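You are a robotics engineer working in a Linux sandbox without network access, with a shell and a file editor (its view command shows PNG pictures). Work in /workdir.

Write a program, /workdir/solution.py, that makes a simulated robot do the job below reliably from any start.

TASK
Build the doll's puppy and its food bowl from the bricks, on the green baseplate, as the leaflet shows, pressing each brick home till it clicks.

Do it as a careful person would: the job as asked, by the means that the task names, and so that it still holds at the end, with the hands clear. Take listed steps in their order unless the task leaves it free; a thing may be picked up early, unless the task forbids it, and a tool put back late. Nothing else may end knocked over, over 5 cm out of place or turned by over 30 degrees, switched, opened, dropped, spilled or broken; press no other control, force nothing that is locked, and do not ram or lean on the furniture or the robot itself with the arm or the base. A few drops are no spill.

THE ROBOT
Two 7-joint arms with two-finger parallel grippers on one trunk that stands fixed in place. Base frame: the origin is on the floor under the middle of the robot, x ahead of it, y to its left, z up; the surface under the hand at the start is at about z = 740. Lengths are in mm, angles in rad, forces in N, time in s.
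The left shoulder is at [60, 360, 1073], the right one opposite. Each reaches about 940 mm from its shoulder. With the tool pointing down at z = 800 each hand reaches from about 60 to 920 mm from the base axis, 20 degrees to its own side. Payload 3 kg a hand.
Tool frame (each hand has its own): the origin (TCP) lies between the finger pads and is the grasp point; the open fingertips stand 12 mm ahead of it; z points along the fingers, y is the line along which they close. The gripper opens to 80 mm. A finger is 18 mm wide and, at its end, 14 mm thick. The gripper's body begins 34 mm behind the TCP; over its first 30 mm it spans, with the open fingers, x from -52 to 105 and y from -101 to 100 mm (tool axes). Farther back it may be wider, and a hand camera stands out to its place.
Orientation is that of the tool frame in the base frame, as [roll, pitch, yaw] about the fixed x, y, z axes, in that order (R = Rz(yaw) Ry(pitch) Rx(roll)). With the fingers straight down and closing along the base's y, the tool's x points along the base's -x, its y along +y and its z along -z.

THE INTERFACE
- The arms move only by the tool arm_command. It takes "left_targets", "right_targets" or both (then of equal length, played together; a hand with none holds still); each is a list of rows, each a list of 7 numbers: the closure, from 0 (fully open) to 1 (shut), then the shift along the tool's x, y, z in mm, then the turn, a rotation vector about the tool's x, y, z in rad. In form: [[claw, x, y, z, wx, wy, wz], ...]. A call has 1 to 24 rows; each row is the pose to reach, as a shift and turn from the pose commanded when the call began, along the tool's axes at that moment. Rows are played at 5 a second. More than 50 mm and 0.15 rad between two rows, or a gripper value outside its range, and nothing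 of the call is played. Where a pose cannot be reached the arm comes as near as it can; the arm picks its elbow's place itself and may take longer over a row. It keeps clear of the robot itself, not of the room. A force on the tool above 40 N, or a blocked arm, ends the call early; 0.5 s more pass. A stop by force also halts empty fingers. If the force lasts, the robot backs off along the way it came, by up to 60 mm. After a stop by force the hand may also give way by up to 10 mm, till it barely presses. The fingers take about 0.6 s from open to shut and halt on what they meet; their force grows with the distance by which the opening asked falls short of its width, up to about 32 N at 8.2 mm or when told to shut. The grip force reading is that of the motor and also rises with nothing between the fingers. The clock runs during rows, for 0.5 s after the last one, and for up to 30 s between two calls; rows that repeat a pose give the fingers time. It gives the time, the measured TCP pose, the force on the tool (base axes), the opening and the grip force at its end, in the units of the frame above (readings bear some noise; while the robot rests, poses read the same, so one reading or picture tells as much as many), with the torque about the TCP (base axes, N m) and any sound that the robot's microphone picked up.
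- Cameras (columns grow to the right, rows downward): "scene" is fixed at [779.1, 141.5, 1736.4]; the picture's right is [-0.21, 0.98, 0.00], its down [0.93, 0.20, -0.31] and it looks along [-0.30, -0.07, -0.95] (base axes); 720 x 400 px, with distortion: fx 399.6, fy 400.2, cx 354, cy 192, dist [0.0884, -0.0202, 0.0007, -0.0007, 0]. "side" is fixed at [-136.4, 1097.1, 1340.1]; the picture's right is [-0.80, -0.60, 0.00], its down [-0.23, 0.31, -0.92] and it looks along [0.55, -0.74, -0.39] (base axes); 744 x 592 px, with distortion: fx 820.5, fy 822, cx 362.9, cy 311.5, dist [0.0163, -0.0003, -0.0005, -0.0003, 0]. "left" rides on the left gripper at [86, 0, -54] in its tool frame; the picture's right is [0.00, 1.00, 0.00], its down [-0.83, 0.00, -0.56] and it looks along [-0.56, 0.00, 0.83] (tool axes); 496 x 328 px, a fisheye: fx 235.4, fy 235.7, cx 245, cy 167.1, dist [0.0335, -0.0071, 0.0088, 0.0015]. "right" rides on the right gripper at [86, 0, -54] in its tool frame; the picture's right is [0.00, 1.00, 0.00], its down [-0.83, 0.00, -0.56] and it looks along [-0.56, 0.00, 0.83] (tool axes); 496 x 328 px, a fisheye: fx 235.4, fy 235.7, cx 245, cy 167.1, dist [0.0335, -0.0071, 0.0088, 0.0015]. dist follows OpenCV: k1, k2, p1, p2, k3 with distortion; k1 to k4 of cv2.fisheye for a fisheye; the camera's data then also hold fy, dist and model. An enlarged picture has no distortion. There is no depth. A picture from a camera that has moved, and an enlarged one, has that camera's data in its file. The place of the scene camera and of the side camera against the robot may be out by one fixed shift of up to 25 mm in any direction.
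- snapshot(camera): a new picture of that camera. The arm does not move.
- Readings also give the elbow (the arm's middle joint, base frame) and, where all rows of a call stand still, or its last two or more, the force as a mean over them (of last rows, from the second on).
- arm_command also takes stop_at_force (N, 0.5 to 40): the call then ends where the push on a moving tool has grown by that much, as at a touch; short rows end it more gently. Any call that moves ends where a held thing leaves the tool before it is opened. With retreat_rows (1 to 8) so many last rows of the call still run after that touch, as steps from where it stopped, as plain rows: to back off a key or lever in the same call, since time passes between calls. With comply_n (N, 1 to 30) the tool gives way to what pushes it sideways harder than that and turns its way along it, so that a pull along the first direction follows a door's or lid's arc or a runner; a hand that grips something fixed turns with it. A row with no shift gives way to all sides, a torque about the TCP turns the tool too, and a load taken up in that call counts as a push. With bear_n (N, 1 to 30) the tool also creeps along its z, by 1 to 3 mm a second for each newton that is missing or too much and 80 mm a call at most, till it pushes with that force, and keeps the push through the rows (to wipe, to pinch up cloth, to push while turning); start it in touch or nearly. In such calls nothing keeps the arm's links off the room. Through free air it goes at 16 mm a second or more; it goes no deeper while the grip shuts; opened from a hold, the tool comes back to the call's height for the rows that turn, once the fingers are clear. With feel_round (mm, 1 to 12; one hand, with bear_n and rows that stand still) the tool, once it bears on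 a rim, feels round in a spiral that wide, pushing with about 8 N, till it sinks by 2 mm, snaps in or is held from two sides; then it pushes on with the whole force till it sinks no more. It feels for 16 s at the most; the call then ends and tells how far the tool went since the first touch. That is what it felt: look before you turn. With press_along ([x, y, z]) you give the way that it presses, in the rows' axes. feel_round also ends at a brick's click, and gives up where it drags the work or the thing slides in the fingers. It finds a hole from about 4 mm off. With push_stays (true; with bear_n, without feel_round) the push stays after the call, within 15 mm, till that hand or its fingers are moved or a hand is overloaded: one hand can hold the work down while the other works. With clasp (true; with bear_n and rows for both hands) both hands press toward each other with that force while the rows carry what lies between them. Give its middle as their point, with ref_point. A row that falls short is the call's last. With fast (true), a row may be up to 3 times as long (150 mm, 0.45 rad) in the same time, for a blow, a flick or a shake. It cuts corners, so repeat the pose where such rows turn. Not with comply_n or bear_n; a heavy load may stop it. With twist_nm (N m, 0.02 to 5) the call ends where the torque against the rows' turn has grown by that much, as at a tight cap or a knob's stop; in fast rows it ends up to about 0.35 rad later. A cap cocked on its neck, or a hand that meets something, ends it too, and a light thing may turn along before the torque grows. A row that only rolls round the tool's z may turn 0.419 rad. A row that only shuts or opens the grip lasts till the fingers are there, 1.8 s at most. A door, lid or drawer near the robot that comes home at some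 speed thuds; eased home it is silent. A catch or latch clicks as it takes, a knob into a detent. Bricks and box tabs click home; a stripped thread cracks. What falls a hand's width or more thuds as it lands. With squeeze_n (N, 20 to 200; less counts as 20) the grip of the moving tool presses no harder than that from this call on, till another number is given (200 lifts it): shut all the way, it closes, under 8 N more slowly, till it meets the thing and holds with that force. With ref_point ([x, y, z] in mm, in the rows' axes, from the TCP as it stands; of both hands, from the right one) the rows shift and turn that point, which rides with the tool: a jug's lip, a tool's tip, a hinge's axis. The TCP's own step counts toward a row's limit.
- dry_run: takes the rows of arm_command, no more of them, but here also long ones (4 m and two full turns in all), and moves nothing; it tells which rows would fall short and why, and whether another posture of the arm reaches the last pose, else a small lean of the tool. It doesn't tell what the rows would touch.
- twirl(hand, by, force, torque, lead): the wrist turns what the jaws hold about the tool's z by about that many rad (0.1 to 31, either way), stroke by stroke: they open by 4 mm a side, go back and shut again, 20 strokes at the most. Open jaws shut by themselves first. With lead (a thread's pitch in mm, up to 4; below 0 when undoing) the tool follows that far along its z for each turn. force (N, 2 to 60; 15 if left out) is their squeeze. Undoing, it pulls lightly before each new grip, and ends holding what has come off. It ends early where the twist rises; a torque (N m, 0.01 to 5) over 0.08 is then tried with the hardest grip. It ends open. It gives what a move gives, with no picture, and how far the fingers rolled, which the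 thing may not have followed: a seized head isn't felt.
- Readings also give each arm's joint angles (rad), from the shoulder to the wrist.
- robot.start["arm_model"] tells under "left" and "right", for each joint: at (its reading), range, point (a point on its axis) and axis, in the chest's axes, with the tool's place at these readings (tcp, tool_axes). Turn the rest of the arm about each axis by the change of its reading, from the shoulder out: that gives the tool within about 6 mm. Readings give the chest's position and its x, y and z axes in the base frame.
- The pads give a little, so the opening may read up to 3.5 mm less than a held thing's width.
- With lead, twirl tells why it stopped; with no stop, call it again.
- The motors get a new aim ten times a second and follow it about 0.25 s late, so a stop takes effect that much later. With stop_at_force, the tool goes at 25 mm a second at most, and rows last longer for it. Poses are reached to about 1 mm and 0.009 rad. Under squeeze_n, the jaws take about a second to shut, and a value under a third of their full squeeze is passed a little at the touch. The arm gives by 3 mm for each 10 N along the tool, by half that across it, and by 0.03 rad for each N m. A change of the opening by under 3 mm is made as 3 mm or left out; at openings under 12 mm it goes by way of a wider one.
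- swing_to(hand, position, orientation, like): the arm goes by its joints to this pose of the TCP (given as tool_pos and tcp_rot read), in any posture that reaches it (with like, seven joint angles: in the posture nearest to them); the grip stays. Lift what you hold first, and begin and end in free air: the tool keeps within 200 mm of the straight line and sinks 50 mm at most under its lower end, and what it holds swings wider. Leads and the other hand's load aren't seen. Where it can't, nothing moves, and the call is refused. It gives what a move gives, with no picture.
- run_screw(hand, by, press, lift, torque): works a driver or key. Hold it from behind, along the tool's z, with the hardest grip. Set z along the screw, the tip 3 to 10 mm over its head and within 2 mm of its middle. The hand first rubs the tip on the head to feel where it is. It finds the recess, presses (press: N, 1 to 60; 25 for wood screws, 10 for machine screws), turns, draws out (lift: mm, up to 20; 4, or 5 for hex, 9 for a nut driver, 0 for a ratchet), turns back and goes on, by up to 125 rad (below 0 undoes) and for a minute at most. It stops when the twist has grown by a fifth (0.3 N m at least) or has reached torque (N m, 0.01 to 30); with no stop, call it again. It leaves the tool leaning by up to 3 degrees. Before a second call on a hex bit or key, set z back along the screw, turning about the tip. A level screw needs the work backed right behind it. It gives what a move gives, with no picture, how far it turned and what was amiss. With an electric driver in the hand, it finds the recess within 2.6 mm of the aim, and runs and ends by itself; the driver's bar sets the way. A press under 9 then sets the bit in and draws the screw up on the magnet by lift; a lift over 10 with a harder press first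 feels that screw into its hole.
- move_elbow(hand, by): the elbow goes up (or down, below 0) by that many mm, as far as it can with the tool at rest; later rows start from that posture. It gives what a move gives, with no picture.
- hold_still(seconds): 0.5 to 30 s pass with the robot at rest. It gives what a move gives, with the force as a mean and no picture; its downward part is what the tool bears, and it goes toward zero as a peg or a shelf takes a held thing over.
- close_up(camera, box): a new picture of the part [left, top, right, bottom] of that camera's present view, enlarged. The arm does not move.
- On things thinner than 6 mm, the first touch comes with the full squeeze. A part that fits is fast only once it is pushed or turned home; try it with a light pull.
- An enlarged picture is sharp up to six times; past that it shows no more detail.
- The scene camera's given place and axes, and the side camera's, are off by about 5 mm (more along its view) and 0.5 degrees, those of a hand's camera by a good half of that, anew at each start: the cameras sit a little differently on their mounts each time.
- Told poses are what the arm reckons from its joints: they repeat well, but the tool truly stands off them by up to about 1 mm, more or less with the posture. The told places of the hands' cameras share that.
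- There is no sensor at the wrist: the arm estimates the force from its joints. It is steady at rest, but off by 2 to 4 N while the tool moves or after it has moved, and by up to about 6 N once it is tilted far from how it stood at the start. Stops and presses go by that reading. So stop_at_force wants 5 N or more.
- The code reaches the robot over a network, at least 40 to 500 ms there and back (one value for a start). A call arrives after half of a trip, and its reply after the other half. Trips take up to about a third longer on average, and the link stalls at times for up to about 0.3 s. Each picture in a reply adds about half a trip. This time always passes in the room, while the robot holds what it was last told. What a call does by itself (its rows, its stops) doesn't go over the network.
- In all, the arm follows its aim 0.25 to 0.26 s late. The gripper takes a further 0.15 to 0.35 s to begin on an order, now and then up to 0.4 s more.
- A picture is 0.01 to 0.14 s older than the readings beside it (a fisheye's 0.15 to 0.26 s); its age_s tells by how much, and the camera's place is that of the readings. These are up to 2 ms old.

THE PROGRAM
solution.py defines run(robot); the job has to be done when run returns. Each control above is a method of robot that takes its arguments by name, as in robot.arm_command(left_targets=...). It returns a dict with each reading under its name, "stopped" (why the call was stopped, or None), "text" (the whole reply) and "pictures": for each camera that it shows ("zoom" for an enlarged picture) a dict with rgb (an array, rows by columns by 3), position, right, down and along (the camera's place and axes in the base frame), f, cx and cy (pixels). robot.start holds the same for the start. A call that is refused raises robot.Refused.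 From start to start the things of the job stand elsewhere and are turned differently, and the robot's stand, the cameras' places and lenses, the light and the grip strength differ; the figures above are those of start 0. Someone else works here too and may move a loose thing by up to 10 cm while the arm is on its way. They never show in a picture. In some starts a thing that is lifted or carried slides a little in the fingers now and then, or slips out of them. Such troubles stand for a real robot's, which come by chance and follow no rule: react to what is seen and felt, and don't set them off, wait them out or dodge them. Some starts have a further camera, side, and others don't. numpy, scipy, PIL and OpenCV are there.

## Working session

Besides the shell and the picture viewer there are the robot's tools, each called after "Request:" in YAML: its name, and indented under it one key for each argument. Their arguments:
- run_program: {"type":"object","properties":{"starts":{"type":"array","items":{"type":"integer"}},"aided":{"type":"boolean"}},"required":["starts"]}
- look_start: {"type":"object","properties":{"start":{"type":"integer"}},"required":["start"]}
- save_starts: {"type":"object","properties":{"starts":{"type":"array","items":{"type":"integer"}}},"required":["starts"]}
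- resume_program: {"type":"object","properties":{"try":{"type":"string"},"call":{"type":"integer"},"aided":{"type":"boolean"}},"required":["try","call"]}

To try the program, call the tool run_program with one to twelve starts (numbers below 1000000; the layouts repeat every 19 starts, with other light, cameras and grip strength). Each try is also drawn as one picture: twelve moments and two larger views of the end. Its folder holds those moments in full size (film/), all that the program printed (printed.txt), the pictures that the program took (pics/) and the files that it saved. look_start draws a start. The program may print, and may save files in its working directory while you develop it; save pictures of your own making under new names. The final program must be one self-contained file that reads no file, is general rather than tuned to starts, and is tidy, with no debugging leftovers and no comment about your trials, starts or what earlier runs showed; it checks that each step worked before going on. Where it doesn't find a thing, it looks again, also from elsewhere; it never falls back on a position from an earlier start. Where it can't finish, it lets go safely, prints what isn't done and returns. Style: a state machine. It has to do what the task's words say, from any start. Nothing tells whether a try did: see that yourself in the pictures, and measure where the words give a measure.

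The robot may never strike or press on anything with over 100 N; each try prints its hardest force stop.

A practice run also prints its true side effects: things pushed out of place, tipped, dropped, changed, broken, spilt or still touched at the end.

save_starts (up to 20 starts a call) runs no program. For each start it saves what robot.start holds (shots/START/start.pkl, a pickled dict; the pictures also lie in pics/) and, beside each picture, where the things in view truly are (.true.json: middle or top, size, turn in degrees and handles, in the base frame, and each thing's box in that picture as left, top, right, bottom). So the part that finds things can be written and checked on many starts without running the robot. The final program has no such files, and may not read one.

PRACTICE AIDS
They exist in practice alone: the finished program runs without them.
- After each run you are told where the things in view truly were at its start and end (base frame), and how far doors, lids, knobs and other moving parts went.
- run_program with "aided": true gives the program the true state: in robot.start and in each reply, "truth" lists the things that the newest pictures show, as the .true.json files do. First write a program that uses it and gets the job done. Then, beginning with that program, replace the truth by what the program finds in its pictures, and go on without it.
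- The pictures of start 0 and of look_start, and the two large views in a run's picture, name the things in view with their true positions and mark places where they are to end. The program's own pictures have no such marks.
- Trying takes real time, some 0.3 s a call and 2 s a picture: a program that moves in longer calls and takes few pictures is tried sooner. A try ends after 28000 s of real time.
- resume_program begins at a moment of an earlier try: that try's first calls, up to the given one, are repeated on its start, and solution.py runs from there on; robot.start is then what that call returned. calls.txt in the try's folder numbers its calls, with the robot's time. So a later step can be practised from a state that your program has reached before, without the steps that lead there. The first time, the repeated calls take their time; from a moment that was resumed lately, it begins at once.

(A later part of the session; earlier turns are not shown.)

```bash
cd /workdir && cat src/c_finding.py src/d_arm.py
```

```text
# ---------------------------------------------------------------- finding things on the table


def plan_view(views, low, high, grain=0.5):
    """Pictures taken from one place, joined into one that looks straight down on the table.

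    It spans the rectangle from low to high (x, y) at the given mm per pixel, with the
    base's y to the right and its x downward.  What no picture shows stays black.
    """
    eye = views[0].eye
    pose = np.array([[0, 1, 0, eye[0]], [1, 0, 0, eye[1]], [0, 0, -1, eye[2]], [0, 0, 0, 1.0]])
    rows, columns = ((np.asarray(high) - low) / grain).astype(int)
    plan = View(None, pose, (eye[2] - TABLE) / grain, (eye[:2] - low)[::-1] / grain)
    total, weight = np.zeros((rows, columns, 3), np.float32), np.zeros((rows, columns), np.float32)
    for view in views:
        mapping = plan.matrix @ pose[:3, :3].T @ view.pose[:3, :3] @ np.linalg.inv(view.matrix)
        inside = np.zeros(view.rgb.shape[:2], np.uint8)
        inside[2:-2, 2:-2] = view.rgb[2:-2, 2:-2].any(-1)
        share = np.minimum(cv2.distanceTransform(inside, cv2.DIST_C, 3), 20)
        share = cv2.warpPerspective(share, mapping, (columns, rows))
        shrink = 0.4 * grain * view.focal / (eye[2] - TABLE)
        source = cv2.GaussianBlur(view.rgb, (0, 0), shrink) if shrink > 0.6 else view.rgb
        total += cv2.warpPerspective(source, mapping, (columns, rows)) * share[..., None]
        weight += share
    plan.rgb = (total / np.maximum(weight, 1e-6)[..., None]).astype(np.uint8)
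    return plan


# Each colour as it looks beside wood of the first colour, with its range from shade to full light.
PALETTE = [("wood", (170, 135, 100), 0.5, 1.5), ("wood", (112, 80, 56), 0.65, 1.2),
           ("white", (176, 158, 154), 0.5, 1.6), ("orange", (178, 63, 7), 0.6, 1.45),
           ("yellow", (190, 113, 4), 0.55, 1.45), ("brown", (86, 37, 17), 0.4, 1.4),
           ("red", (125, 9, 8), 0.35, 1.6), ("pink", (195, 80, 112), 0.5, 1.4),
           ("blue", (14, 34, 105), 0.35, 1.7), ("green", (14, 70, 22), 0.4, 1.8),
           ("black", (29, 21, 23), 0.3, 1.8)]
COLOURS = [*dict.fromkeys(entry[0] for entry in PALETTE), "unseen"]
WOOD, UNSEEN = COLOURS.index("wood"), COLOURS.index("unseen")
FAMILIES = [("white",), ("orange",), ("yellow",), ("brown", "black"), ("red",), ("pink",), ("blue",)]
FAINT = 0.25
LEAFLET_HEIGHT, LEAFLET_LEAN = 310.0, np.radians(28)
LOW_CLUTTER, TALL_CLUTTER = 30.0, 70.0


def colour_table():
    """The nearest palette colour for every RGB value, in steps of four."""
    samples = [(COLOURS.index(name), np.array(rgb) * light) for name, rgb, dim, bright in PALETTE
               for light in np.geomspace(dim, bright, 14)]
    tree = cKDTree(np.log(np.array([rgb for _, rgb in samples]) + 30.0))
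    cube = np.moveaxis(np.mgrid[2:320:4, 2:320:4, 2:320:4], 0, -1)
    return np.array([index for index, _ in samples], np.uint8)[tree.query(np.log(cube + 30.0))[1]]


COLOUR_TABLE = colour_table()


def wood_colour(rgb):
    """The table's colour in a picture that shows a good deal of it."""
    pixels = cv2.blur(rgb, (5, 5))[::4, ::4].reshape(-1, 3).astype(float)
    pixels = pixels[(pixels.min(1) > 20) & (pixels.max(1) < 250)]
    tint = np.log(pixels[:, [0, 2]] / pixels[:, 1:2])
    middle = np.array([0.28, -0.33])
    for radius in (0.17, 0.13, 0.1, 0.1):
        near = np.linalg.norm(tint - middle, axis=1) < radius
        if near.sum() < 50:
            return np.array(PALETTE[0][1], float)
        middle = np.median(tint[near], axis=0)
    return np.median(pixels[near], axis=0)


def colour_labels(rgb):
    balanced = cv2.GaussianBlur(rgb, (0, 0), 1.0) * (PALETTE[0][1] / wood_colour(rgb))
    steps = np.minimum(balanced / 4, len(COLOUR_TABLE) - 1).astype(int)
    labels = cv2.medianBlur(COLOUR_TABLE[steps[..., 0], steps[..., 1], steps[..., 2]], 5)
    labels[cv2.dilate(np.uint8(~rgb.any(-1)), disc(2)) > 0] = UNSEEN
    return labels


def disc(radius):
    return cv2.getStructuringElement(cv2.MORPH_ELLIPSE, (2 * int(round(radius)) + 1,) * 2)


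def outline(view, shape, pose):
    return cv2.convexHull(np.rint(view.project(apply(pose, shape.hull))).astype(np.int32))[:, 0]


def silhouettes(view, bodies):
    mask = np.zeros(view.rgb.shape[:2], np.uint8)
    for shape, pose in bodies:
        cv2.fillConvexPoly(mask, outline(view, shape, pose), 1)
    return mask


def match_outline(plan, blob, shape):
    """The upright poses in which a shape's outline covers a blob best."""
    rows, columns = np.nonzero(blob)
    spot = plan.on_plane([columns.mean(), rows.mean()], TABLE + shape.height / 2)
    pad = int(np.linalg.norm(shape.half) * plan.scale(spot)) + 25
    gain = np.float32(blob[rows.min():rows.max() + 1, columns.min():columns.max() + 1]) - 0.5
    gain = cv2.copyMakeBorder(gain, pad, pad, pad, pad, cv2.BORDER_CONSTANT, value=-0.5)[::2, ::2]
    corner = np.array([columns.min(), rows.min()]) - pad
    poses, scores = [], []
    for yaw in np.arange(0, shape.period, np.pi / 24):
        pose = level(*spot[:2], TABLE, yaw)
        polygon = outline(plan, shape, pose)
        origin = polygon.min(0)
        stamp = np.zeros((np.ptp(polygon, axis=0) // 2 + 1)[::-1], np.float32)
        cv2.fillConvexPoly(stamp, (polygon - origin) // 2, 1.0)
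        _, score, _, at = cv2.minMaxLoc(cv2.matchTemplate(gain, stamp, cv2.TM_CCORR))
        slide = plan.on_plane([corner + 2 * np.array(at), origin], TABLE + shape.height / 2)
        poses.append(shift(*(slide[0] - slide[1])) @ pose)
        scores.append(score)
    scores = np.array(scores)
    peaks = np.flatnonzero((scores >= np.roll(scores, 1)) & (scores > np.roll(scores, -1)))
    return [poses[i] for i in sorted(peaks, key=lambda i: -scores[i])[:4] if scores[i] > 0.75 * scores.max()]


def fit_standing(view, parts, pose, reach, others=(), gripper=None):
    """The pose and the score of a body that stands on the table near a given pose."""
    spacing = max(0.7, reach / 8)
    edges = visible_edges(view, parts, pose, others, gripper)
    if len(edges) < 20:
        return pose, 0.0
    pose = search_pose(view, edges, pose, [reach, reach, 0, 0, 0, 0.1], spacing)
    edges = visible_edges(view, parts, pose, others, gripper)
    pose = refine_pose([(view, edges)], pose, pose, [3, 3, 0.5, 1e-5, 1e-5, 0.2], 1.5 * spacing)
    return pose, balanced_support(view, edges, pose)


def fit_piece(view, kind, pose, reach, others=(), gripper=None):
    pose, score = fit_standing(view, [(kind.shape, np.eye(4))], pose, reach, others, gripper)
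    return Piece(kind, levelled(pose, TABLE), score * (1 - support(view, kind.shape.absent_studs, pose)))


def find_baseplate(plan, labels, parts):
    """The pose and the score of the baseplate, with what is built on it, in a plan view."""
    scale = plan.scale([0, 0, TABLE])
    green = cv2.morphologyEx(np.uint8(labels == COLOURS.index("green")), cv2.MORPH_OPEN, disc(3 * scale))
    bridged = cv2.dilate(green, np.ones((int(45 * scale),) * 2, np.uint8))
    count, blobs = cv2.connectedComponents(bridged)
    fits = [(None, 0.0)]
    for blob in ((blobs == index) & green for index in range(1, count)):
        if 0.35 < blob.sum() / (BASEPLATE.shape.area * scale ** 2) < 1.5:
            filled = cv2.fillConvexPoly(np.zeros_like(green), cv2.convexHull(cv2.findNonZero(blob)), 1)
            for pose, flip in product(match_outline(plan, filled, BASEPLATE.shape), (0, np.pi)):
                if plan.contains(outline(plan, BASEPLATE.shape, pose), -4 * scale).all():
                    fits.append(fit_standing(plan, parts, pose @ turn(z=flip), 6.0))
    return max(fits, key=lambda fit: fit[1])


def find_pieces(plan, labels):
    """The pieces that stand on the wood in a plan view."""
    scale = plan.scale([0, 0, TABLE])
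    found = []
    for family in FAMILIES:
        kinds = [kind for kind in KINDS if kind.colour in family]
        areas = [kind.shape.area * scale ** 2 for kind in kinds]
        mask = np.uint8(np.isin(labels, [COLOURS.index(colour) for colour in family]))
        mask = cv2.morphologyEx(mask, cv2.MORPH_CLOSE, disc(1.5 * scale))
        for _ in range(3):
            mask = cv2.morphologyEx(mask, cv2.MORPH_OPEN, disc(3 * scale))
            _, blobs, stats, _ = cv2.connectedComponentsWithStats(mask)
            mask[:] = 0
            for index, (left, top, width, height, area) in enumerate(stats[1:], 1):
                if not 0.5 * min(areas) < area < 4 * max(areas):
                    continue
                margin = int(30 * scale)
                window = (slice(max(top - margin, 0), top + height + margin),
                          slice(max(left - margin, 0), left + width + margin))
                view, blob = plan.crop(*window), np.uint8(blobs[window] == index)
                pieces = explain_blob(view, labels[window], blob, kinds)
                best = max(pieces, key=lambda piece: piece.score, default=None)
                if best is not None and best.score > FAINT:
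                    found.append(best)
                    mask[window] |= blob > cv2.dilate(silhouettes(view, [best.body]), disc(2 * scale))
    return found


def explain_blob(plan, labels, blob, kinds):
    """The pieces that may account for a blob of colour, scored by edges, colour and extent."""
    scale = plan.scale([0, 0, TABLE])
    for kind in kinds:
        if blob.sum() < 0.5 * kind.shape.area * scale ** 2:
            continue
        for pose in match_outline(plan, blob, kind.shape):
            piece = fit_piece(plan, kind, pose, 3.0)
            if not plan.contains(outline(plan, *piece.body)).all():
                continue
            inside = silhouettes(plan, [piece.body])
            rim = cv2.dilate(inside, disc(5 * scale)) > cv2.dilate(inside, disc(1.5 * scale))
            if np.mean(labels[rim] == WOOD) < 0.35 or np.mean(labels[rim] == UNSEEN) > 0.1:
                continue
            own_colour = np.mean(labels[inside > 0] == COLOURS.index(kind.colour))
            piece.score *= (0.3 + 0.45 * blob[inside > 0].mean() + 0.25 * own_colour) * (1 - blob[rim].mean())
            yield piece


def columns_over(points, height):
    """Points that fill the space from the table up to a height over the given places."""
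    return np.vstack([points + [0, 0, up] for up in np.linspace(0, height, int(height / 10) + 1)])


def find_leaflets(plan, labels, behind):
    """Points on the large white boards that stand on the table beyond a given x and lean back."""
    scale = plan.scale([0, 0, TABLE])
    white = cv2.morphologyEx(np.uint8(labels == COLOURS.index("white")), cv2.MORPH_OPEN, disc(1.5 * scale))
    _, blobs, stats, _ = cv2.connectedComponentsWithStats(white)
    points, covered = [np.empty((0, 3))], np.zeros_like(white)
    for index in 1 + np.flatnonzero(stats[1:, cv2.CC_STAT_AREA] > 5000 * scale ** 2):
        hull = cv2.convexHull(cv2.findNonZero(np.uint8(blobs == index)))
        cv2.fillConvexPoly(covered, hull, 1)
        corners = plan.on_plane(cv2.approxPolyDP(hull, 3 * scale, True)[:, 0], TABLE)
        for a, b in zip(corners, np.roll(corners, 1, axis=0)):
            back = np.array([b[1] - a[1], a[0] - b[0], 0]) / np.linalg.norm(b - a)
            back *= np.sign(back @ (corners.mean(0) - a))
            front = np.rint(plan.project(np.linspace(a, b, 9) - 6 * back)).astype(int)
            on_wood = plan.contains(front).sum() > 4 and np.mean(
                [labels[row, column] == WOOD for column, row in front[plan.contains(front)]]) > 0.5
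            if back[0] > 0.8 and np.linalg.norm(b - a) > 40 and max(a[0], b[0]) > behind and on_wood:
                foot = np.linspace(a, b, int(np.linalg.norm(b - a) / 10) + 2)
                rise = back * np.sin(LEAFLET_LEAN) + [0, 0, np.cos(LEAFLET_LEAN)]
                points += [foot + rise * length for length in np.arange(0, LEAFLET_HEIGHT, 10.0)]
    return np.vstack(points), covered


def find_clutter(plan, labels, explained):
    """Points that bound whatever else stands on the table; brightly coloured things count as tall."""
    scale = plan.scale([0, 0, TABLE])
    free = cv2.dilate(explained, disc(9 * scale)) == 0
    stride = int(7 * scale)
    points = []
    for names, height, width in ((("brown", "black"), LOW_CLUTTER, 1.5),
                                 (("yellow", "pink", "red", "orange", "green", "blue"), TALL_CLUTTER, 4)):
        mask = np.uint8(np.isin(labels, [COLOURS.index(name) for name in names]) & free)
        mask = cv2.morphologyEx(mask, cv2.MORPH_OPEN, disc(width * scale))
        _, blobs, stats, _ = cv2.connectedComponentsWithStats(mask)
        mask &= stats[blobs, cv2.CC_STAT_AREA] > 100 * scale ** 2
        rims = cv2.findContours(mask, cv2.RETR_EXTERNAL, cv2.CHAIN_APPROX_NONE)[0]
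        pixels = np.vstack([np.empty((0, 2))] + [rim[::stride, 0] for rim in rims])
        points.append(columns_over(plan.on_plane(pixels, TABLE), height))
    return np.vstack(points)


# ---------------------------------------------------------------- the arms

WRIST_BEHIND, WRIST_ASIDE, ARM_LENGTH = 207.0, 88.0, 719.0
ROLL_MIDDLE, ROLL_SPAN = 0.785, 2.865
ROWS_PER_CALL, ROW_SHIFT, ROW_TURN, FINEST_TURN = 24, 42.0, 0.13, 0.0055


class Trouble(Exception):
    """A step did not work out."""


def camera_pose(picture):
    left, _, right = np.linalg.svd(np.stack([picture["right"], picture["down"], picture["along"]], 1))
    pose = shift(*picture["position"])
    pose[:3, :3] = left @ right
    return pose


class Hand:
    """One arm with its gripper and its camera; pose is where the tool is, aim where it was sent."""

    def __init__(self, robot, side):
        self.robot, self.side = robot, side
        self.sign = 1 if side == "left" else -1
        self.shoulder = np.array([60.0, 360.0 * self.sign, 1073.0])
        self.rest = shift(380, 500 * self.sign, 1060) @ FINGERS_DOWN
        self.opening = WIDEST
        self.clicks = 0
        self.note(robot.start)
        self.aim = self.pose
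        self.lens = robot.start["pictures"][side]
        self.mount = inverse(self.pose) @ camera_pose(self.lens)

    def note(self, reply):
        self.pose = shift(*reply[self.side + "_tool_pos"])
        self.pose[:3, :3] = Rotation.from_euler("xyz", reply[self.side + "_tcp_rot"]).as_matrix()
        self.width = reply[self.side + "_width"]
        self.push = reply[self.side + "_wrist_force"][2]
        self.listen(reply)

    def listen(self, reply):
        self.clicks += sum("heard" in line and "click" in line for line in reply["text"].splitlines())

    def azimuth(self, point):
        return np.arctan2(point[1] - self.shoulder[1], point[0] - self.shoulder[0])

    def roll(self, pose):
        """How far the last joint stands from the middle of its range in a pose."""
        x, y, _ = apply(inverse(pose), self.shoulder)
        return wrap(np.arctan2(y, x) + self.sign * ROLL_MIDDLE)

    def slack(self, pose):
        """How far a pose lies inside the arm's reach, in mm."""
        x, y, z = apply(inverse(pose), self.shoulder)
        stretch = np.hypot(np.hypot(x, y) - WRIST_ASIDE, z + WRIST_BEHIND)
        return min(ARM_LENGTH - stretch, stretch - 220, 200 * (ROLL_SPAN - 0.15 - abs(self.roll(pose))))

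    def line(self, start, end, stride=ROW_SHIFT):
        """Poses on a straight line, turning the way that keeps the last joint in its range."""
        a, b = start[:3, 3], end[:3, 3]
        swing = self.azimuth(b) - self.azimuth(a)
        spin = self.roll(end) - self.roll(start)
        spin += wrap(heading(end) - heading(start) - swing - spin)
        tilt = offset(turn(z=swing + spin) @ start, end)[3:]
        count = np.linalg.norm(b - a) / stride
        count = int(max(count, (abs(spin) + 1.5 * abs(swing) + np.linalg.norm(tilt)) / ROW_TURN)) + 1
        poses = []
        for part in np.arange(1, count + 1) / count:
            point = a + part * (b - a)
            pose = turn(z=self.azimuth(point) - self.azimuth(a) + part * spin) @ start @ turn(*(part * tilt))
            pose[:3, 3] = point
            poses.append(pose)
        return poses

    def route(self, *stops, stride=ROW_SHIFT):
        """Poses through the given stops, with a short rest at each."""
        poses = []
        for start, end in zip((self.aim, *stops), stops):
            poses += self.line(start, end, stride) + [end]
        return poses

    def play(self, poses, **options):
        for first in range(0, len(poses), ROWS_PER_CALL):
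            part = poses[first:first + ROWS_PER_CALL]
            rows = [[1 - self.opening / WIDEST, *map(float, offset(self.aim, pose))] for pose in part]
            reply = self.robot.arm_command(**{self.side + "_targets": rows}, **options)
            self.note(reply)
            self.aim = self.pose if reply["stopped"] else part[-1]
            if reply["stopped"]:
                raise Trouble(f"the {self.side} hand was {reply['stopped']}")

    def move(self, *stops, stride=ROW_SHIFT, **options):
        """Goes through free air and makes sure of having got to the last stop."""
        self.play(self.route(*stops, stride=stride), **options)
        if self.misses(stops[-1]):
            self.aim = self.pose
            self.play(self.route(stops[-1]), stop_at_force=10)
        if self.misses(stops[-1]):
            self.aim = self.pose
            raise Trouble(f"the {self.side} hand fell short")
        self.aim = moved(self.aim, offset(self.aim, self.pose) / 2)

    def misses(self, pose):
        return np.linalg.norm(offset(self.pose, pose) * [1, 1, 1, 100, 100, 100]) > 5

    def nudge(self, wanted):
        """Corrects the aim by what the pose is off; turns finer than the arm's steps are left out."""
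        error = offset(self.pose, wanted)
        error[3:] *= np.abs(error[3:]) > FINEST_TURN
        self.play([moved(self.aim, error)] * 2)

    def sink(self, depth, **options):
        """Lowers the aim slowly and straight; against something, the arm's give makes this a push."""
        self.play(self.route(raised(self.aim, -depth), stride=2.0), **options)

    def set_opening(self, opening):
        self.opening = float(np.clip(opening, 0, WIDEST))
        self.play([self.aim])

    @property
    def gripper(self):
        return self.pose, self.width

    def fisheye_pixels(self, points):
        x, y, z = apply(inverse(self.pose @ self.mount), points).T
        aside = np.hypot(x, y) + 1e-9
        angle = np.arctan2(aside, z)
        bent = angle * (1 + sum(k * angle ** (2 * n) for n, k in enumerate(self.lens["dist"], 1)))
        return np.c_[self.lens["cx"] + self.lens["f"] * bent * x / aside,
                     self.lens["cy"] + self.lens["fy"] * bent * y / aside]

    def photograph(self, points, margin=0.0):
        """An enlarged picture that shows the points and a margin (mm) round them."""
        pixels = self.fisheye_pixels(points)
        distance = np.linalg.norm(np.mean(points, axis=0) - (self.pose @ self.mount)[:3, 3])
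        border = margin * self.lens["f"] / distance
        size = np.array(self.lens["rgb"].shape[1::-1])
        low = np.clip(pixels.min(0) - border, 0, size - 30)
        high = np.clip(pixels.max(0) + border, low + 30, size)
        reply = self.robot.close_up(camera=self.side, box=[*map(float, low), *map(float, high)])
        self.listen(reply)
        picture = reply["pictures"]["zoom"]
        return View(picture["rgb"], self.pose @ self.mount, picture["f"], (picture["cx"], picture["cy"]))

    def photograph_table(self, low, high):
        """A plan view of a rectangle of the table, from as many pictures as it takes to be sharp."""
        cuts = [np.linspace(a, b, int(np.ceil((b - a) / 270)) + 1) for a, b in zip(low, high)]
        views = []
        for xs, ys in product(*(list(zip(cut, cut[1:])) for cut in cuts)):
            tile = list(product(np.linspace(*xs, 3), np.linspace(*ys, 3), [TABLE]))
            views.append(self.photograph(np.array(tile), 6.0))
        return plan_view(views, low, high)

    def calibrate(self):
        """Corrects the camera's place on the hand by how it sees the finger pads."""
        sightings = []
        for opening in (WIDEST, WIDEST / 2):
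            self.set_opening(opening)
            edges = pad_edges(self.width)
            sightings.append((self.photograph(apply(self.pose, edges.points), 14.0), edges))
        seen = search_pose(*sightings[-1], self.pose, [10, 10, 10, 0, 0, 0], 1.0)
        for window in (1.5, 0.6):
            seen = refine_pose(sightings, seen, self.pose, [5, 5, 5, 0.006, 0.006, 0.006], window)
        if min(support(view, edges, seen) for view, edges in sightings) < 0.45:
            return False
        self.mount = inverse(seen) @ self.pose @ self.mount
        return True
```

```bash
cd /workdir && cat src/e_planning.py
```

```text
# ---------------------------------------------------------------- what is where, and how to take it

LOOK_BACK = 38.0
RELEASE = 7.0
LEAST_ROOM = 1.2


def clearance(tool, opening, points, load=None):
    """The room left round the gripper (and a load: shape, pose in the tool) as it comes in along its z."""
    housing = np.array([PALM] + HOUSING, float) + [-4, 4]
    blocks = [finger_blocks(opening), housing]
    if load is not None:
        hull = apply(load[1], load[0].hull)
        blocks.append([np.c_[hull.min(0), hull.max(0)]])
    blocks = np.concatenate(blocks)
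    lowest = tool[2, 3] + (blocks * tool[2, :3, None]).min(2).sum(1).min()
    if lowest < TABLE + LEAST_ROOM / 2:
        return lowest - TABLE - LEAST_ROOM
    local = apply(inverse(tool), points)
    local = local[(np.abs(local[:, :2]) < 140).all(1) & (local[:, 2] < blocks[:, 2, 1].max() + 30)]
    beside = np.maximum(blocks[:, None, :2, 0] - local[:, :2], local[:, :2] - blocks[:, None, :2, 1])
    gaps = np.maximum(beside.max(2), local[:, 2] - blocks[:, 2, 1:])
    return float(gaps.min(initial=30.0))


def drawn_back(tool, distance=LOOK_BACK):
    return tool @ shift(z=-distance)


@dataclass(eq=False)
class Grip:
    """The tool's pose in a piece's frame, the width between the fingers, and how awkward that is."""
    hold: np.ndarray
    width: float
    cost: float


def grips_on(shape, offsets, leans):
    """Grips from every side, shifted along the fingers' width and leaning about the closing line."""
    tip_height = 6.5 if shape.height > PLATE else 1.7
    for quarter, along, lean in product(range(4), offsets, np.radians(leans)):
        length, width = 2 * np.roll(shape.half, quarter)
        if width < WIDEST - 12 and abs(along) <= length / 2 - 4:
            hold = (turn(z=quarter * QUARTER) @ shift(along, 0, tip_height) @ FINGERS_DOWN
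                    @ turn(y=lean) @ shift(9.4 * np.sign(lean), 0, -TIP))
            yield Grip(hold, width, abs(along) + 200 * abs(lean) + abs(width - 32) / 4)


@dataclass(eq=False)
class Job:
    """One hand takes one piece, from the given one of its like poses, to a seat or to a spot on the table."""
    hand: Hand
    piece: Piece
    source: np.ndarray
    grip: Grip
    opening: float
    cost: float
    seat: Seat = None
    spot: np.ndarray = None


class Table:
    """What is known of the things on the table."""

    def __init__(self, hands):
        self.hands = hands
        self.base = None
        self.built, self.loose, self.tried = [], [], []
        self.leaflets = self.clutter = np.empty((0, 3))
        self.known_top = np.empty((0, 2), np.float32)

    @property
    def open_seats(self):
        return [seat for seat in PLAN if seat not in self.built]

    def parts(self, seats=None):
        """The baseplate and the pieces on it as shapes with poses in the baseplate's frame."""
        seats = self.built if seats is None else seats
        return [(BASEPLATE.shape, np.eye(4))] + [(seat.kind.shape, seat.pose) for seat in seats]

    def bodies(self, seats=None):
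        return [] if self.base is None else [(shape, self.base @ at) for shape, at in self.parts(seats)]

    def obstacles(self, without=None, seats=None):
        bodies = self.bodies(seats) + [piece.body for piece in self.loose if piece is not without]
        return np.vstack([self.leaflets, self.clutter] + [apply(at, shape.surface) for shape, at in bodies])

    def missing(self):
        """The kinds of which fewer pieces are known than the open seats call for."""
        wanted = Counter(seat.kind for seat in self.open_seats)
        return list(wanted - Counter(piece.kind for piece in self.loose)) + [BASEPLATE] * (self.base is None)

    def take_stock(self, scans):
        """Brings the baseplate's pose and the loose pieces up to date from (plan view, labels) pairs."""
        pose, score = max((find_baseplate(*scan, self.parts()) for scan in scans), key=lambda fit: fit[1])
        if score > FAINT:
            self.base = levelled(pose, TABLE)
            if not self.built:
                self.base = min(Piece(BASEPLATE, self.base).like_poses(), key=self.remoteness)
        found = []
        for plan, labels in scans:
            covered = silhouettes(plan, self.bodies())
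            found += find_pieces(plan, np.where(covered, UNSEEN, labels))
            self.loose = [piece for piece in self.loose if not plan.contains(outline(plan, *piece.body), 20).all()
                          or (covered & silhouettes(plan, [piece.body])).any()]
        candidates, self.loose = sorted(found, key=lambda piece: -piece.score) + self.loose, []
        for piece in candidates:
            if all(apart(piece.pose, other.pose) > 18 for other in self.loose):
                self.loose.append(piece)

    def take_surroundings(self, scans):
        """Notes the leaflets, the clutter, and where there surely is table top."""
        bodies = self.bodies() + [piece.body for piece in self.loose]
        leaflets, clutter = [], []
        for plan, labels in scans:
            points, covered = find_leaflets(plan, labels, self.base[0, 3])
            leaflets.append(points)
            clutter.append(find_clutter(plan, labels, covered | silhouettes(plan, bodies)))
        self.leaflets, self.clutter = np.vstack(leaflets), np.vstack(clutter)
        sure = [self.base] + [piece.pose for piece in self.loose if piece.score > 1.5 * FAINT]
        self.known_top = np.vstack([self.known_top, np.float32(sure)[:, :2, 3]])

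    def remoteness(self, base):
        """How far the arms have to stretch to build on a baseplate in this pose."""
        return sum(min(np.linalg.norm((base @ seat.pose)[:2, 3] - hand.shoulder[:2]) for hand in self.hands) ** 8
                   for seat in PLAN)

    def open_side(self, seat):
        """The direction (x, y in the seat's frame) away from the built pieces that stand against a seat."""
        away = np.zeros(2)
        for other in self.built:
            corners = apply(inverse(seat.pose) @ other.pose, other.kind.shape.hull)
            low, high = corners.min(0), corners.max(0)
            gaps = np.maximum(low[:2], -high[:2]) - seat.kind.shape.half
            if high[2] > STUD_HEIGHT + 1 and gaps.max() < 1 and gaps.min() < -1:
                away[gaps.argmax()] -= np.sign(low[gaps.argmax()])
        return away

    def seat_grips(self, seat, hand, seats=None):
        """The grips with which a hand can set a piece on its seat, and what each costs there."""
        points = self.obstacles(seats=seats)
        points = points[np.linalg.norm(points[:, :2] - self.base[:2, 3], axis=1) < 260]
        options = []
        for grip in grips_on(seat.kind.shape, (0, -3.5, 3.5), (0, -10, 10, -20, 20)):
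            tool = self.base @ seat.pose @ grip.hold
            slack = min(hand.slack(tool), hand.slack(raised(tool, 45)))
            cost = grip.cost + max(0, 40 - slack)
            if slack < 8 or (options and cost > min(cost for _, cost in options) + 40):
                continue
            if clearance(tool, grip.width + RELEASE, points) >= LEAST_ROOM:
                options.append((grip, cost))
        return options

    def picks(self, hand, piece, grips, points):
        """The ways in which a hand can take a piece with the given (grip, cost) pairs."""
        points = points[np.linalg.norm(points[:, :2] - piece.pose[:2, 3], axis=1) < 320]
        for source, (grip, cost) in product(piece.like_poses(), grips):
            tool = source @ grip.hold
            slack = min(hand.slack(tool), hand.slack(drawn_back(tool)))
            if slack < 4:
                continue
            for spare in (15, 11, 8):
                room = clearance(tool, grip.width + spare, points)
                if room >= spare / 4:
                    cost += max(0, 40 - slack) + 3 * (15 - spare) + 3 * max(0, 10 - room)
                    cost += np.linalg.norm(tool[:3, 3] - hand.shoulder) / 20 + 2 * abs(hand.roll(tool))
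                    cost += 200 * max(0, 0.45 - piece.score) + 150 * sum(
                        apart(tool, old) < 15 and abs(wrap(heading(tool) - heading(old))) < 0.3 for old in self.tried)
                    yield Job(hand, piece, source, grip, grip.width + spare, cost)
                    break

    def free_picks(self, piece, seats=None):
        """Any way at all of taking a piece; a leaning tool is tried only where an upright one fails."""
        points = self.obstacles(piece, seats)
        for leans in ((0,), (-12, 12, -24, 24), (30, 35, 39, 42, 45)):
            grips = [(grip, grip.cost) for grip in grips_on(piece.kind.shape, (0, -11, 11, -27, 27), leans)]
            jobs = [job for hand in self.hands for job in self.picks(hand, piece, grips, points)]
            yield from sorted(jobs, key=lambda job: job.cost)

    def direct_jobs(self, seat):
        jobs = []
        for hand in self.hands:
            grips = self.seat_grips(seat, hand)
            for piece in self.loose:
                if piece.kind is seat.kind:
                    jobs += self.picks(hand, piece, grips, self.obstacles(piece))
        for job in jobs:
            job.seat = seat
            job.cost += apart(job.source, self.base) / 30
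        return sorted(jobs, key=lambda job: job.cost)

    def spots(self, piece):
        """Free places on the known part of the table top, the handiest first."""
        top = cv2.convexHull(self.known_top)
        grid = np.array(list(product(*(np.arange(a, b, 20.0) for a, b in zip(top.min(0)[0], top.max(0)[0])))))
        grid = grid[[cv2.pointPolygonTest(top, tuple(point), False) > 0 for point in grid]]
        points = self.obstacles(piece)
        room = cKDTree(points[:, :2]).query(grid)[0] - np.linalg.norm(piece.kind.shape.half)
        cost = np.linalg.norm(grid - [480, 0], axis=1) - 4 * np.minimum(room, 40)
        return [grid[i] for i in np.argsort(cost) if room[i] > 8]

    def set_downs(self, job):
        """Poses on the table in which a job's hand can leave its piece."""
        points = self.obstacles(job.piece)
        for (x, y), yaw in product(self.spots(job.piece)[:80], np.arange(8) * np.pi / 4):
            spot = level(x, y, TABLE, yaw)
            tool = spot @ job.grip.hold
            if job.hand.slack(tool) > 30 and clearance(tool, job.opening, points) > 8:
                yield spot

    def relay(self, piece):
        """A job that sets a piece down where it can be taken to its seat from."""
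        seat = next((seat for seat in self.open_seats if seat.kind is piece.kind), None)
        if seat is None:
            return None
        later = self.built + self.open_seats[:self.open_seats.index(seat)]
        grips = {hand: self.seat_grips(seat, hand, later) for hand in self.hands}
        fair = 70 + min((cost for options in grips.values() for _, cost in options), default=0)
        points = self.obstacles(piece, later)
        for job in islice(self.free_picks(piece), 8):
            for spot in self.set_downs(job):
                if any(onward.cost < fair for hand in self.hands
                       for onward in self.picks(hand, Piece(piece.kind, spot), grips[hand], points)):
                    job.spot = spot
                    return job
        return None

    def endangered(self, job):
        """A piece that can be taken now, but no longer once this job's piece is seated."""
        for piece in self.loose:
            if piece is not job.piece and apart(piece.pose, self.base) < 260:
                if not any(self.free_picks(piece, self.built + [job.seat])) and any(self.free_picks(piece)):
                    return piece
        return None

    def next_job(self):
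        """The next piece to seat, or else a move that makes that possible."""
        seat = self.open_seats[0]
        jobs = self.direct_jobs(seat)
        if jobs:
            threatened = self.endangered(jobs[0])
            return (threatened and self.relay(threatened)) or jobs[0]
        wanted = [piece for piece in self.loose if piece.kind is seat.kind]
        neighbours = [piece for piece in self.loose if piece.kind is not seat.kind
                      and any(apart(piece.pose, other.pose) < 90 for other in wanted)]
        return next(filter(None, map(self.relay, wanted + neighbours)), None)

    def way(self, hand, target, load=None):
        """The stops of the lowest way to a pose that passes everything with room to spare."""
        points = self.obstacles()
        start, opening = hand.pose, max(hand.width, hand.opening)
        for detour, rise in product((0, 120, 240), np.arange(0, 300, 25.0)):
            height = max(target[2, 3], TABLE + 62) + rise
            ends = [raised(start, max(0, height - start[2, 3])), raised(target, height - target[2, 3])]
            if detour:
                middle = hand.line(*ends)[len(hand.line(*ends)) // 2]
                ends.insert(1, shift(x=-detour) @ middle)
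            poses = [pose for a, b in zip(ends, ends[1:]) for pose in hand.line(a, b, 25.0)]
            if all(hand.slack(pose) > 0 and clearance(pose, opening, points, load) > 12 for pose in poses):
                return [stop for stop, last in zip(ends + [target], [start] + ends) if not np.allclose(stop, last)] or [target]
        raise Trouble(f"there is no clear way for the {hand.side} hand")
```

```bash
cd /workdir && cat src/f_builder.py
```

```text
# ---------------------------------------------------------------- the state machine

SURVEY_HEIGHT = TABLE + 320
SURVEY_SHIFTS = [(0, 0), (50, -110), (-30, 110)]
CLEARLY = 0.42
HOVER = 5.9
MOST_ATTEMPTS = 8
MOST_TROUBLES = 40


class State(Enum):
    CALIBRATE = auto()
    SURVEY = auto()
    CHOOSE = auto()
    FETCH = auto()
    SET_DOWN = auto()
    APPROACH = auto()
    ALIGN = auto()
    PRESS = auto()
    VERIFY = auto()
    RECOVER = auto()
    FINISH = auto()
    DONE = auto()


class Builder:
    """Each state is a method of the same name that does one step and returns the next state."""

    def __init__(self, robot):
        self.robot = robot
        self.hands = [Hand(robot, "left"), Hand(robot, "right")]
        self.table = Table(self.hands)
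        self.job = None
        self.held = None
        self.target = None
        self.surveys = self.troubles = self.attempts = 0

    def run(self):
        state = State.CALIBRATE
        while state is not State.DONE:
            try:
                state = getattr(self, state.name.lower())()
            except (Trouble, self.robot.Refused) as trouble:
                print(f"{state.name.lower()}: {trouble}")
                self.troubles += 1
                state = State.DONE if state is State.FINISH else (
                    State.FINISH if self.troubles > MOST_TROUBLES else State.RECOVER)

    # ------------------------------------------------------------ moving and looking

    @property
    def load(self):
        return None if self.held is None else (self.job.piece.kind.shape, self.held)

    def park(self, hand):
        if np.linalg.norm(offset(hand.pose, hand.rest)[:3]) > 20:
            hand.move(*self.table.way(hand, hand.rest))

    def travel(self, hand, target):
        for other in self.hands:
            if other is not hand:
                self.park(other)
        hand.move(*self.table.way(hand, target, self.load))

    def scan(self, hand, station, low, high):
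        """Looks down on a rectangle of the table from above a station (x, y)."""
        self.travel(hand, shift(*station, SURVEY_HEIGHT) @ FINGERS_DOWN)
        plan = hand.photograph_table(np.array(low, float), np.array(high, float))
        return plan, colour_labels(plan.rgb)

    def rescan(self, hand, pose):
        """Looks afresh at everything round a place."""
        centre = pose[:2, 3]
        station = centre + [-90, 0] + SURVEY_SHIFTS[self.troubles % len(SURVEY_SHIFTS)]
        while hand.slack(shift(*station, SURVEY_HEIGHT) @ FINGERS_DOWN) < 25:
            station += 0.15 * ([480, 200 * hand.sign] - station)
        self.table.take_stock([self.scan(hand, station, centre - 210, centre + 210)])

    def look_at_piece(self, hand, piece):
        """What stands where a piece is expected, if anything does."""
        view = hand.photograph(apply(piece.pose, piece.kind.shape.hull), 14.0)
        others = [other.body for other in self.table.loose
                  if other is not piece and apart(other.pose, piece.pose) < 110]
        fits = []
        for kind in (kind for kind in KINDS if kind.colour == piece.kind.colour):
            for angle in np.arange(0, kind.shape.period - 0.1, QUARTER):
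                fit = fit_piece(view, kind, piece.pose @ turn(z=angle), 7.0, others, hand.gripper)
                fits.append(fit)
        return max(fits, key=lambda fit: fit.score + 0.05 * (fit.kind is piece.kind))

    def look_at_baseplate(self, hand):
        """Corrects the baseplate's pose; tells whether it is still about where it was."""
        table = self.table
        view = hand.photograph(np.vstack([apply(at, shape.hull) for shape, at in table.bodies()]), 10.0)
        others = [(self.load[0], hand.pose @ self.held)] if self.load else []
        pose, score = fit_standing(view, table.parts(), table.base, 7.0, others, hand.gripper)
        if score > 0.33:
            table.base = levelled(pose, TABLE)
        return score > 0.33

    def see_load(self, hand, view, thoroughly):
        """Corrects the pose of the held piece in the tool frame; tells whether it is in the fingers."""
        pose = hand.pose
        edges = visible_edges(view, [self.load], pose, gripper=hand.gripper)
        if thoroughly:
            pose = search_pose(view, edges, pose, [6, 0.5, 13, 0, 0.25, 0])
            edges = visible_edges(view, [self.load], pose, gripper=hand.gripper)
        pose = refine_pose([(view, edges)], pose, pose, [2, 0.5, 0.6, 0.008, 0.03, 0.008])
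        if balanced_support(view, edges, pose) < 0.3:
            return False
        self.held = inverse(hand.pose) @ pose @ self.held
        return True

    def see_seat(self, hand, view, seat, pose, others):
        """The pose of a seat, from the edges of the pieces round it."""
        parts = [(shape, inverse(seat.pose) @ at) for shape, at in self.table.parts()]
        edges = visible_edges(view, parts, pose, others, hand.gripper)
        start = search_pose(view, edges, pose, [3.0, 3.0, 0, 0, 0, 0], 0.5)
        upright = levelled(pose, TABLE + seat.pose[2, 3])
        pose = refine_pose([(view, edges)], start, upright, [2, 2, 0.6, 0.004, 0.004, 0.02])
        if balanced_support(view, edges, pose) < 0.25:
            raise Trouble("the puppy is not where it was")
        return pose

    def sight(self, thoroughly=False):
        """Measures the held piece and its seat in one picture."""
        hand, seat = self.job.hand, self.job.seat
        hull = seat.kind.shape.hull
        view = hand.photograph(np.vstack([apply(hand.pose @ self.held, hull), apply(self.target, hull),
                                          apply(raised(self.target, -BRICK), hull)]), 12.0)
        if not self.see_load(hand, view, thoroughly):
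            raise Trouble(f"the {seat.kind.name} is not in the fingers as it should be")
        self.target = self.see_seat(hand, view, seat, self.target, [(seat.kind.shape, hand.pose @ self.held)])

    def misfit(self):
        """The held piece's shift and turn from its seat."""
        return offset(self.target, self.job.hand.pose @ self.held)

    def over_seat(self, gap, stand_off=0.0):
        """The tool pose that holds the piece over its seat, standing off from pieces beside it."""
        aside = stand_off * self.table.open_side(self.job.seat)
        return self.target @ shift(*aside, gap) @ inverse(self.held)

    # ------------------------------------------------------------ the states

    def calibrate(self):
        for hand in self.hands:
            for x in (None, 520, 400):
                if x is not None:
                    hand.move(shift(x, hand.pose[1, 3], SURVEY_HEIGHT) @ FINGERS_DOWN)
                if hand.calibrate():
                    break
            else:
                print(f"the {hand.side} camera could not be checked against its fingers")
        return State.SURVEY

    def survey(self):
        dx, dy = SURVEY_SHIFTS[self.surveys % len(SURVEY_SHIFTS)]
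        self.surveys += 1
        scans = []
        for hand in self.hands:
            ys = sorted([-130 * hand.sign, 660 * hand.sign])
            for x, xs in ((440, (290, 760)), (690, (560, 1050))):
                station = x + dx, (260 + dy) * hand.sign
                scans.append(self.scan(hand, station, *zip(xs, ys)))
        self.table.take_stock(scans)
        if self.table.missing() and self.surveys < len(SURVEY_SHIFTS):
            return State.SURVEY
        if self.table.base is None:
            print("the green baseplate was not found")
            return State.FINISH
        self.table.take_surroundings(scans)
        return State.CHOOSE

    def choose(self):
        if not self.table.open_seats:
            return State.FINISH
        self.job = self.table.next_job()
        if self.job is not None:
            return State.FETCH
        if self.surveys < 2 * len(SURVEY_SHIFTS):
            return State.SURVEY
        print(f"no {self.table.open_seats[0].kind.name} can be found and taken")
        return State.FINISH

    def fetch(self):
        job, hand, table = self.job, self.job.hand, self.table
        hand.opening = job.opening
        table.tried.append(job.source @ job.grip.hold)
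        self.travel(hand, drawn_back(table.tried[-1]))
        seen = self.look_at_piece(hand, job.piece)
        if seen.score < CLEARLY:
            raise Trouble(f"the {job.piece.kind.name} is not where it was")
        expected = job.piece.kind
        job.piece.kind, job.piece.pose, job.piece.score = seen.kind, seen.pose, seen.score
        source = seen.pose_like(job.source)
        tool = source @ job.grip.hold
        if seen.kind is not expected or abs(wrap(heading(source) - heading(job.source))) > 0.2:
            return State.CHOOSE
        if clearance(tool, job.opening, table.obstacles(job.piece)) < 0:
            return State.CHOOSE
        hand.move(drawn_back(tool, 24))
        hand.move(tool, stop_at_force=10)
        hand.set_opening(0)
        if not -3.6 < hand.width - job.grip.width < 1.5:
            raise Trouble(f"the fingers did not close on the {seen.kind.name}")
        table.loose.remove(job.piece)
        table.tried.pop()
        self.held = inverse(hand.pose) @ source
        self.attempts, self.skew = 0, 0.0
        return State.APPROACH if job.seat else State.SET_DOWN

    def set_down(self):
        job, hand, shape = self.job, self.job.hand, self.job.piece.kind.shape
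        if job.spot is None:
            job.spot = next(self.table.set_downs(job), job.source)
        self.travel(hand, raised(job.spot, 32) @ job.grip.hold)
        self.see_load(hand, hand.photograph(apply(hand.pose @ self.held, shape.hull), 14.0), True)
        tool = job.spot @ job.grip.hold
        lowest = apply(tool @ self.held, shape.hull)[:, 2].min()
        hand.move(raised(tool, max(0.0, TABLE + 0.4 - lowest)), stop_at_force=10)
        hand.set_opening(job.opening)
        job.piece.pose = levelled(hand.pose @ self.held, TABLE)
        self.held = None
        self.table.loose.append(job.piece)
        hand.move(drawn_back(hand.pose))
        return State.CHOOSE

    def approach(self):
        job, hand, table = self.job, self.job.hand, self.table
        top = max(at[2, 3] + shape.top for shape, at in table.parts())
        gap = max(30.0, top + 14 - job.seat.pose[2, 3])
        self.target = table.base @ job.seat.pose
        if hand.slack(self.over_seat(0)) < 2:
            return State.SET_DOWN
        self.travel(hand, self.over_seat(gap))
        if not self.look_at_baseplate(hand):
            raise Trouble("the baseplate is not where it was")
        self.target = table.base @ job.seat.pose
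        self.sight(thoroughly=True)
        if clearance(self.over_seat(0), job.grip.width + RELEASE, table.obstacles()) < -0.5:
            return State.SET_DOWN
        return State.ALIGN

    def align(self):
        hand = self.job.hand
        self.attempts += 1
        if self.attempts > MOST_ATTEMPTS:
            raise Trouble(f"the {self.job.seat.kind.name} does not go in")
        for gap, stand_off in ((BRICK + 6, 2.0), (10.0, 1.2), (HOVER, 0.8)):
            if self.misfit()[2] > gap + 3:
                hand.move(self.over_seat(gap, stand_off), stride=8, stop_at_force=8)
                self.sight()
        for tolerance in np.arange(0.25, 0.6, 0.04):
            wanted = self.over_seat(HOVER) @ shift(x=self.skew)
            error = offset(wanted @ self.held, hand.pose @ self.held)
            if np.hypot(*error[:2]) + 0.7 * abs(error[5]) * max(self.job.seat.kind.shape.half) < tolerance:
                break
            hand.nudge(wanted)
        return State.PRESS

    def press(self):
        hand = self.job.hand
        hover, idle = hand.aim, hand.push
        hand.clicks = 0
        hand.sink(self.misfit()[2] - 3.0)
        self.sight()
        for _ in range(7):
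            hand.sink(4.0)
            gap, force = self.misfit()[2], hand.push - idle
            if force > 27 or (gap < 1.5 and hand.clicks) or (gap > 3.7 and force > 14):
                break
        hand.sink(hand.aim[2, 3] - hand.pose[2, 3] + 1.5)
        self.sight()
        gap = self.misfit()[2]
        if gap < 2.2:
            return State.VERIFY
        if gap > 3.4:
            self.skew = np.clip(1.5 * (gap - 4.2), -1, 1) + (0, 0, 0.5, -0.5)[self.attempts % 4]
        hand.sink(hand.aim[2, 3] - hover[2, 3])
        self.sight()
        return State.ALIGN

    def verify(self):
        job, hand, table = self.job, self.job.hand, self.table
        shape = job.seat.kind.shape
        hand.set_opening(job.grip.width + RELEASE)
        self.held = None
        hand.move(raised(hand.pose, 34), stride=12)
        view = hand.photograph(np.vstack([apply(raised(self.target, up), shape.hull) for up in (0, -BRICK)]), 14.0)
        seat = self.see_seat(hand, view, job.seat, self.target, [(shape, self.target)])
        edges = visible_edges(view, [(shape, np.eye(4))], seat, table.bodies(), hand.gripper)
        pose = refine_pose([(view, edges)], seat, seat, [1, 1, 1, 0.01, 0.01, 0.02], 1.5)
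        if balanced_support(view, edges, pose) < 0.3 or np.linalg.norm(offset(seat, pose)[:3]) > 1.5:
            raise Trouble(f"the {job.seat.kind.name} does not sit on its seat")
        table.built.append(job.seat)
        table.base = levelled(seat @ inverse(job.seat.pose), TABLE)
        return State.CHOOSE

    def recover(self):
        if self.job is None:
            return State.SURVEY
        job, hand = self.job, self.job.hand
        hand.note(self.robot.hold_still(seconds=0.5))
        holding = self.held is not None and abs(hand.width - job.grip.width) < 4
        if not holding:
            self.held = None
            hand.set_opening(max(job.opening, hand.width + RELEASE))
        hand.move(raised(hand.pose, 35))
        self.rescan(hand, hand.pose)
        if not holding:
            return State.CHOOSE
        return State.APPROACH if job.seat and self.attempts < 3 else State.SET_DOWN

    def finish(self):
        for hand in self.hands:
            self.park(hand)
        for seat in self.table.open_seats:
            print(f"not done: step {seat.step}, {seat.kind.name}")
        return State.DONE


def run(robot):
    Builder(robot).run()
```

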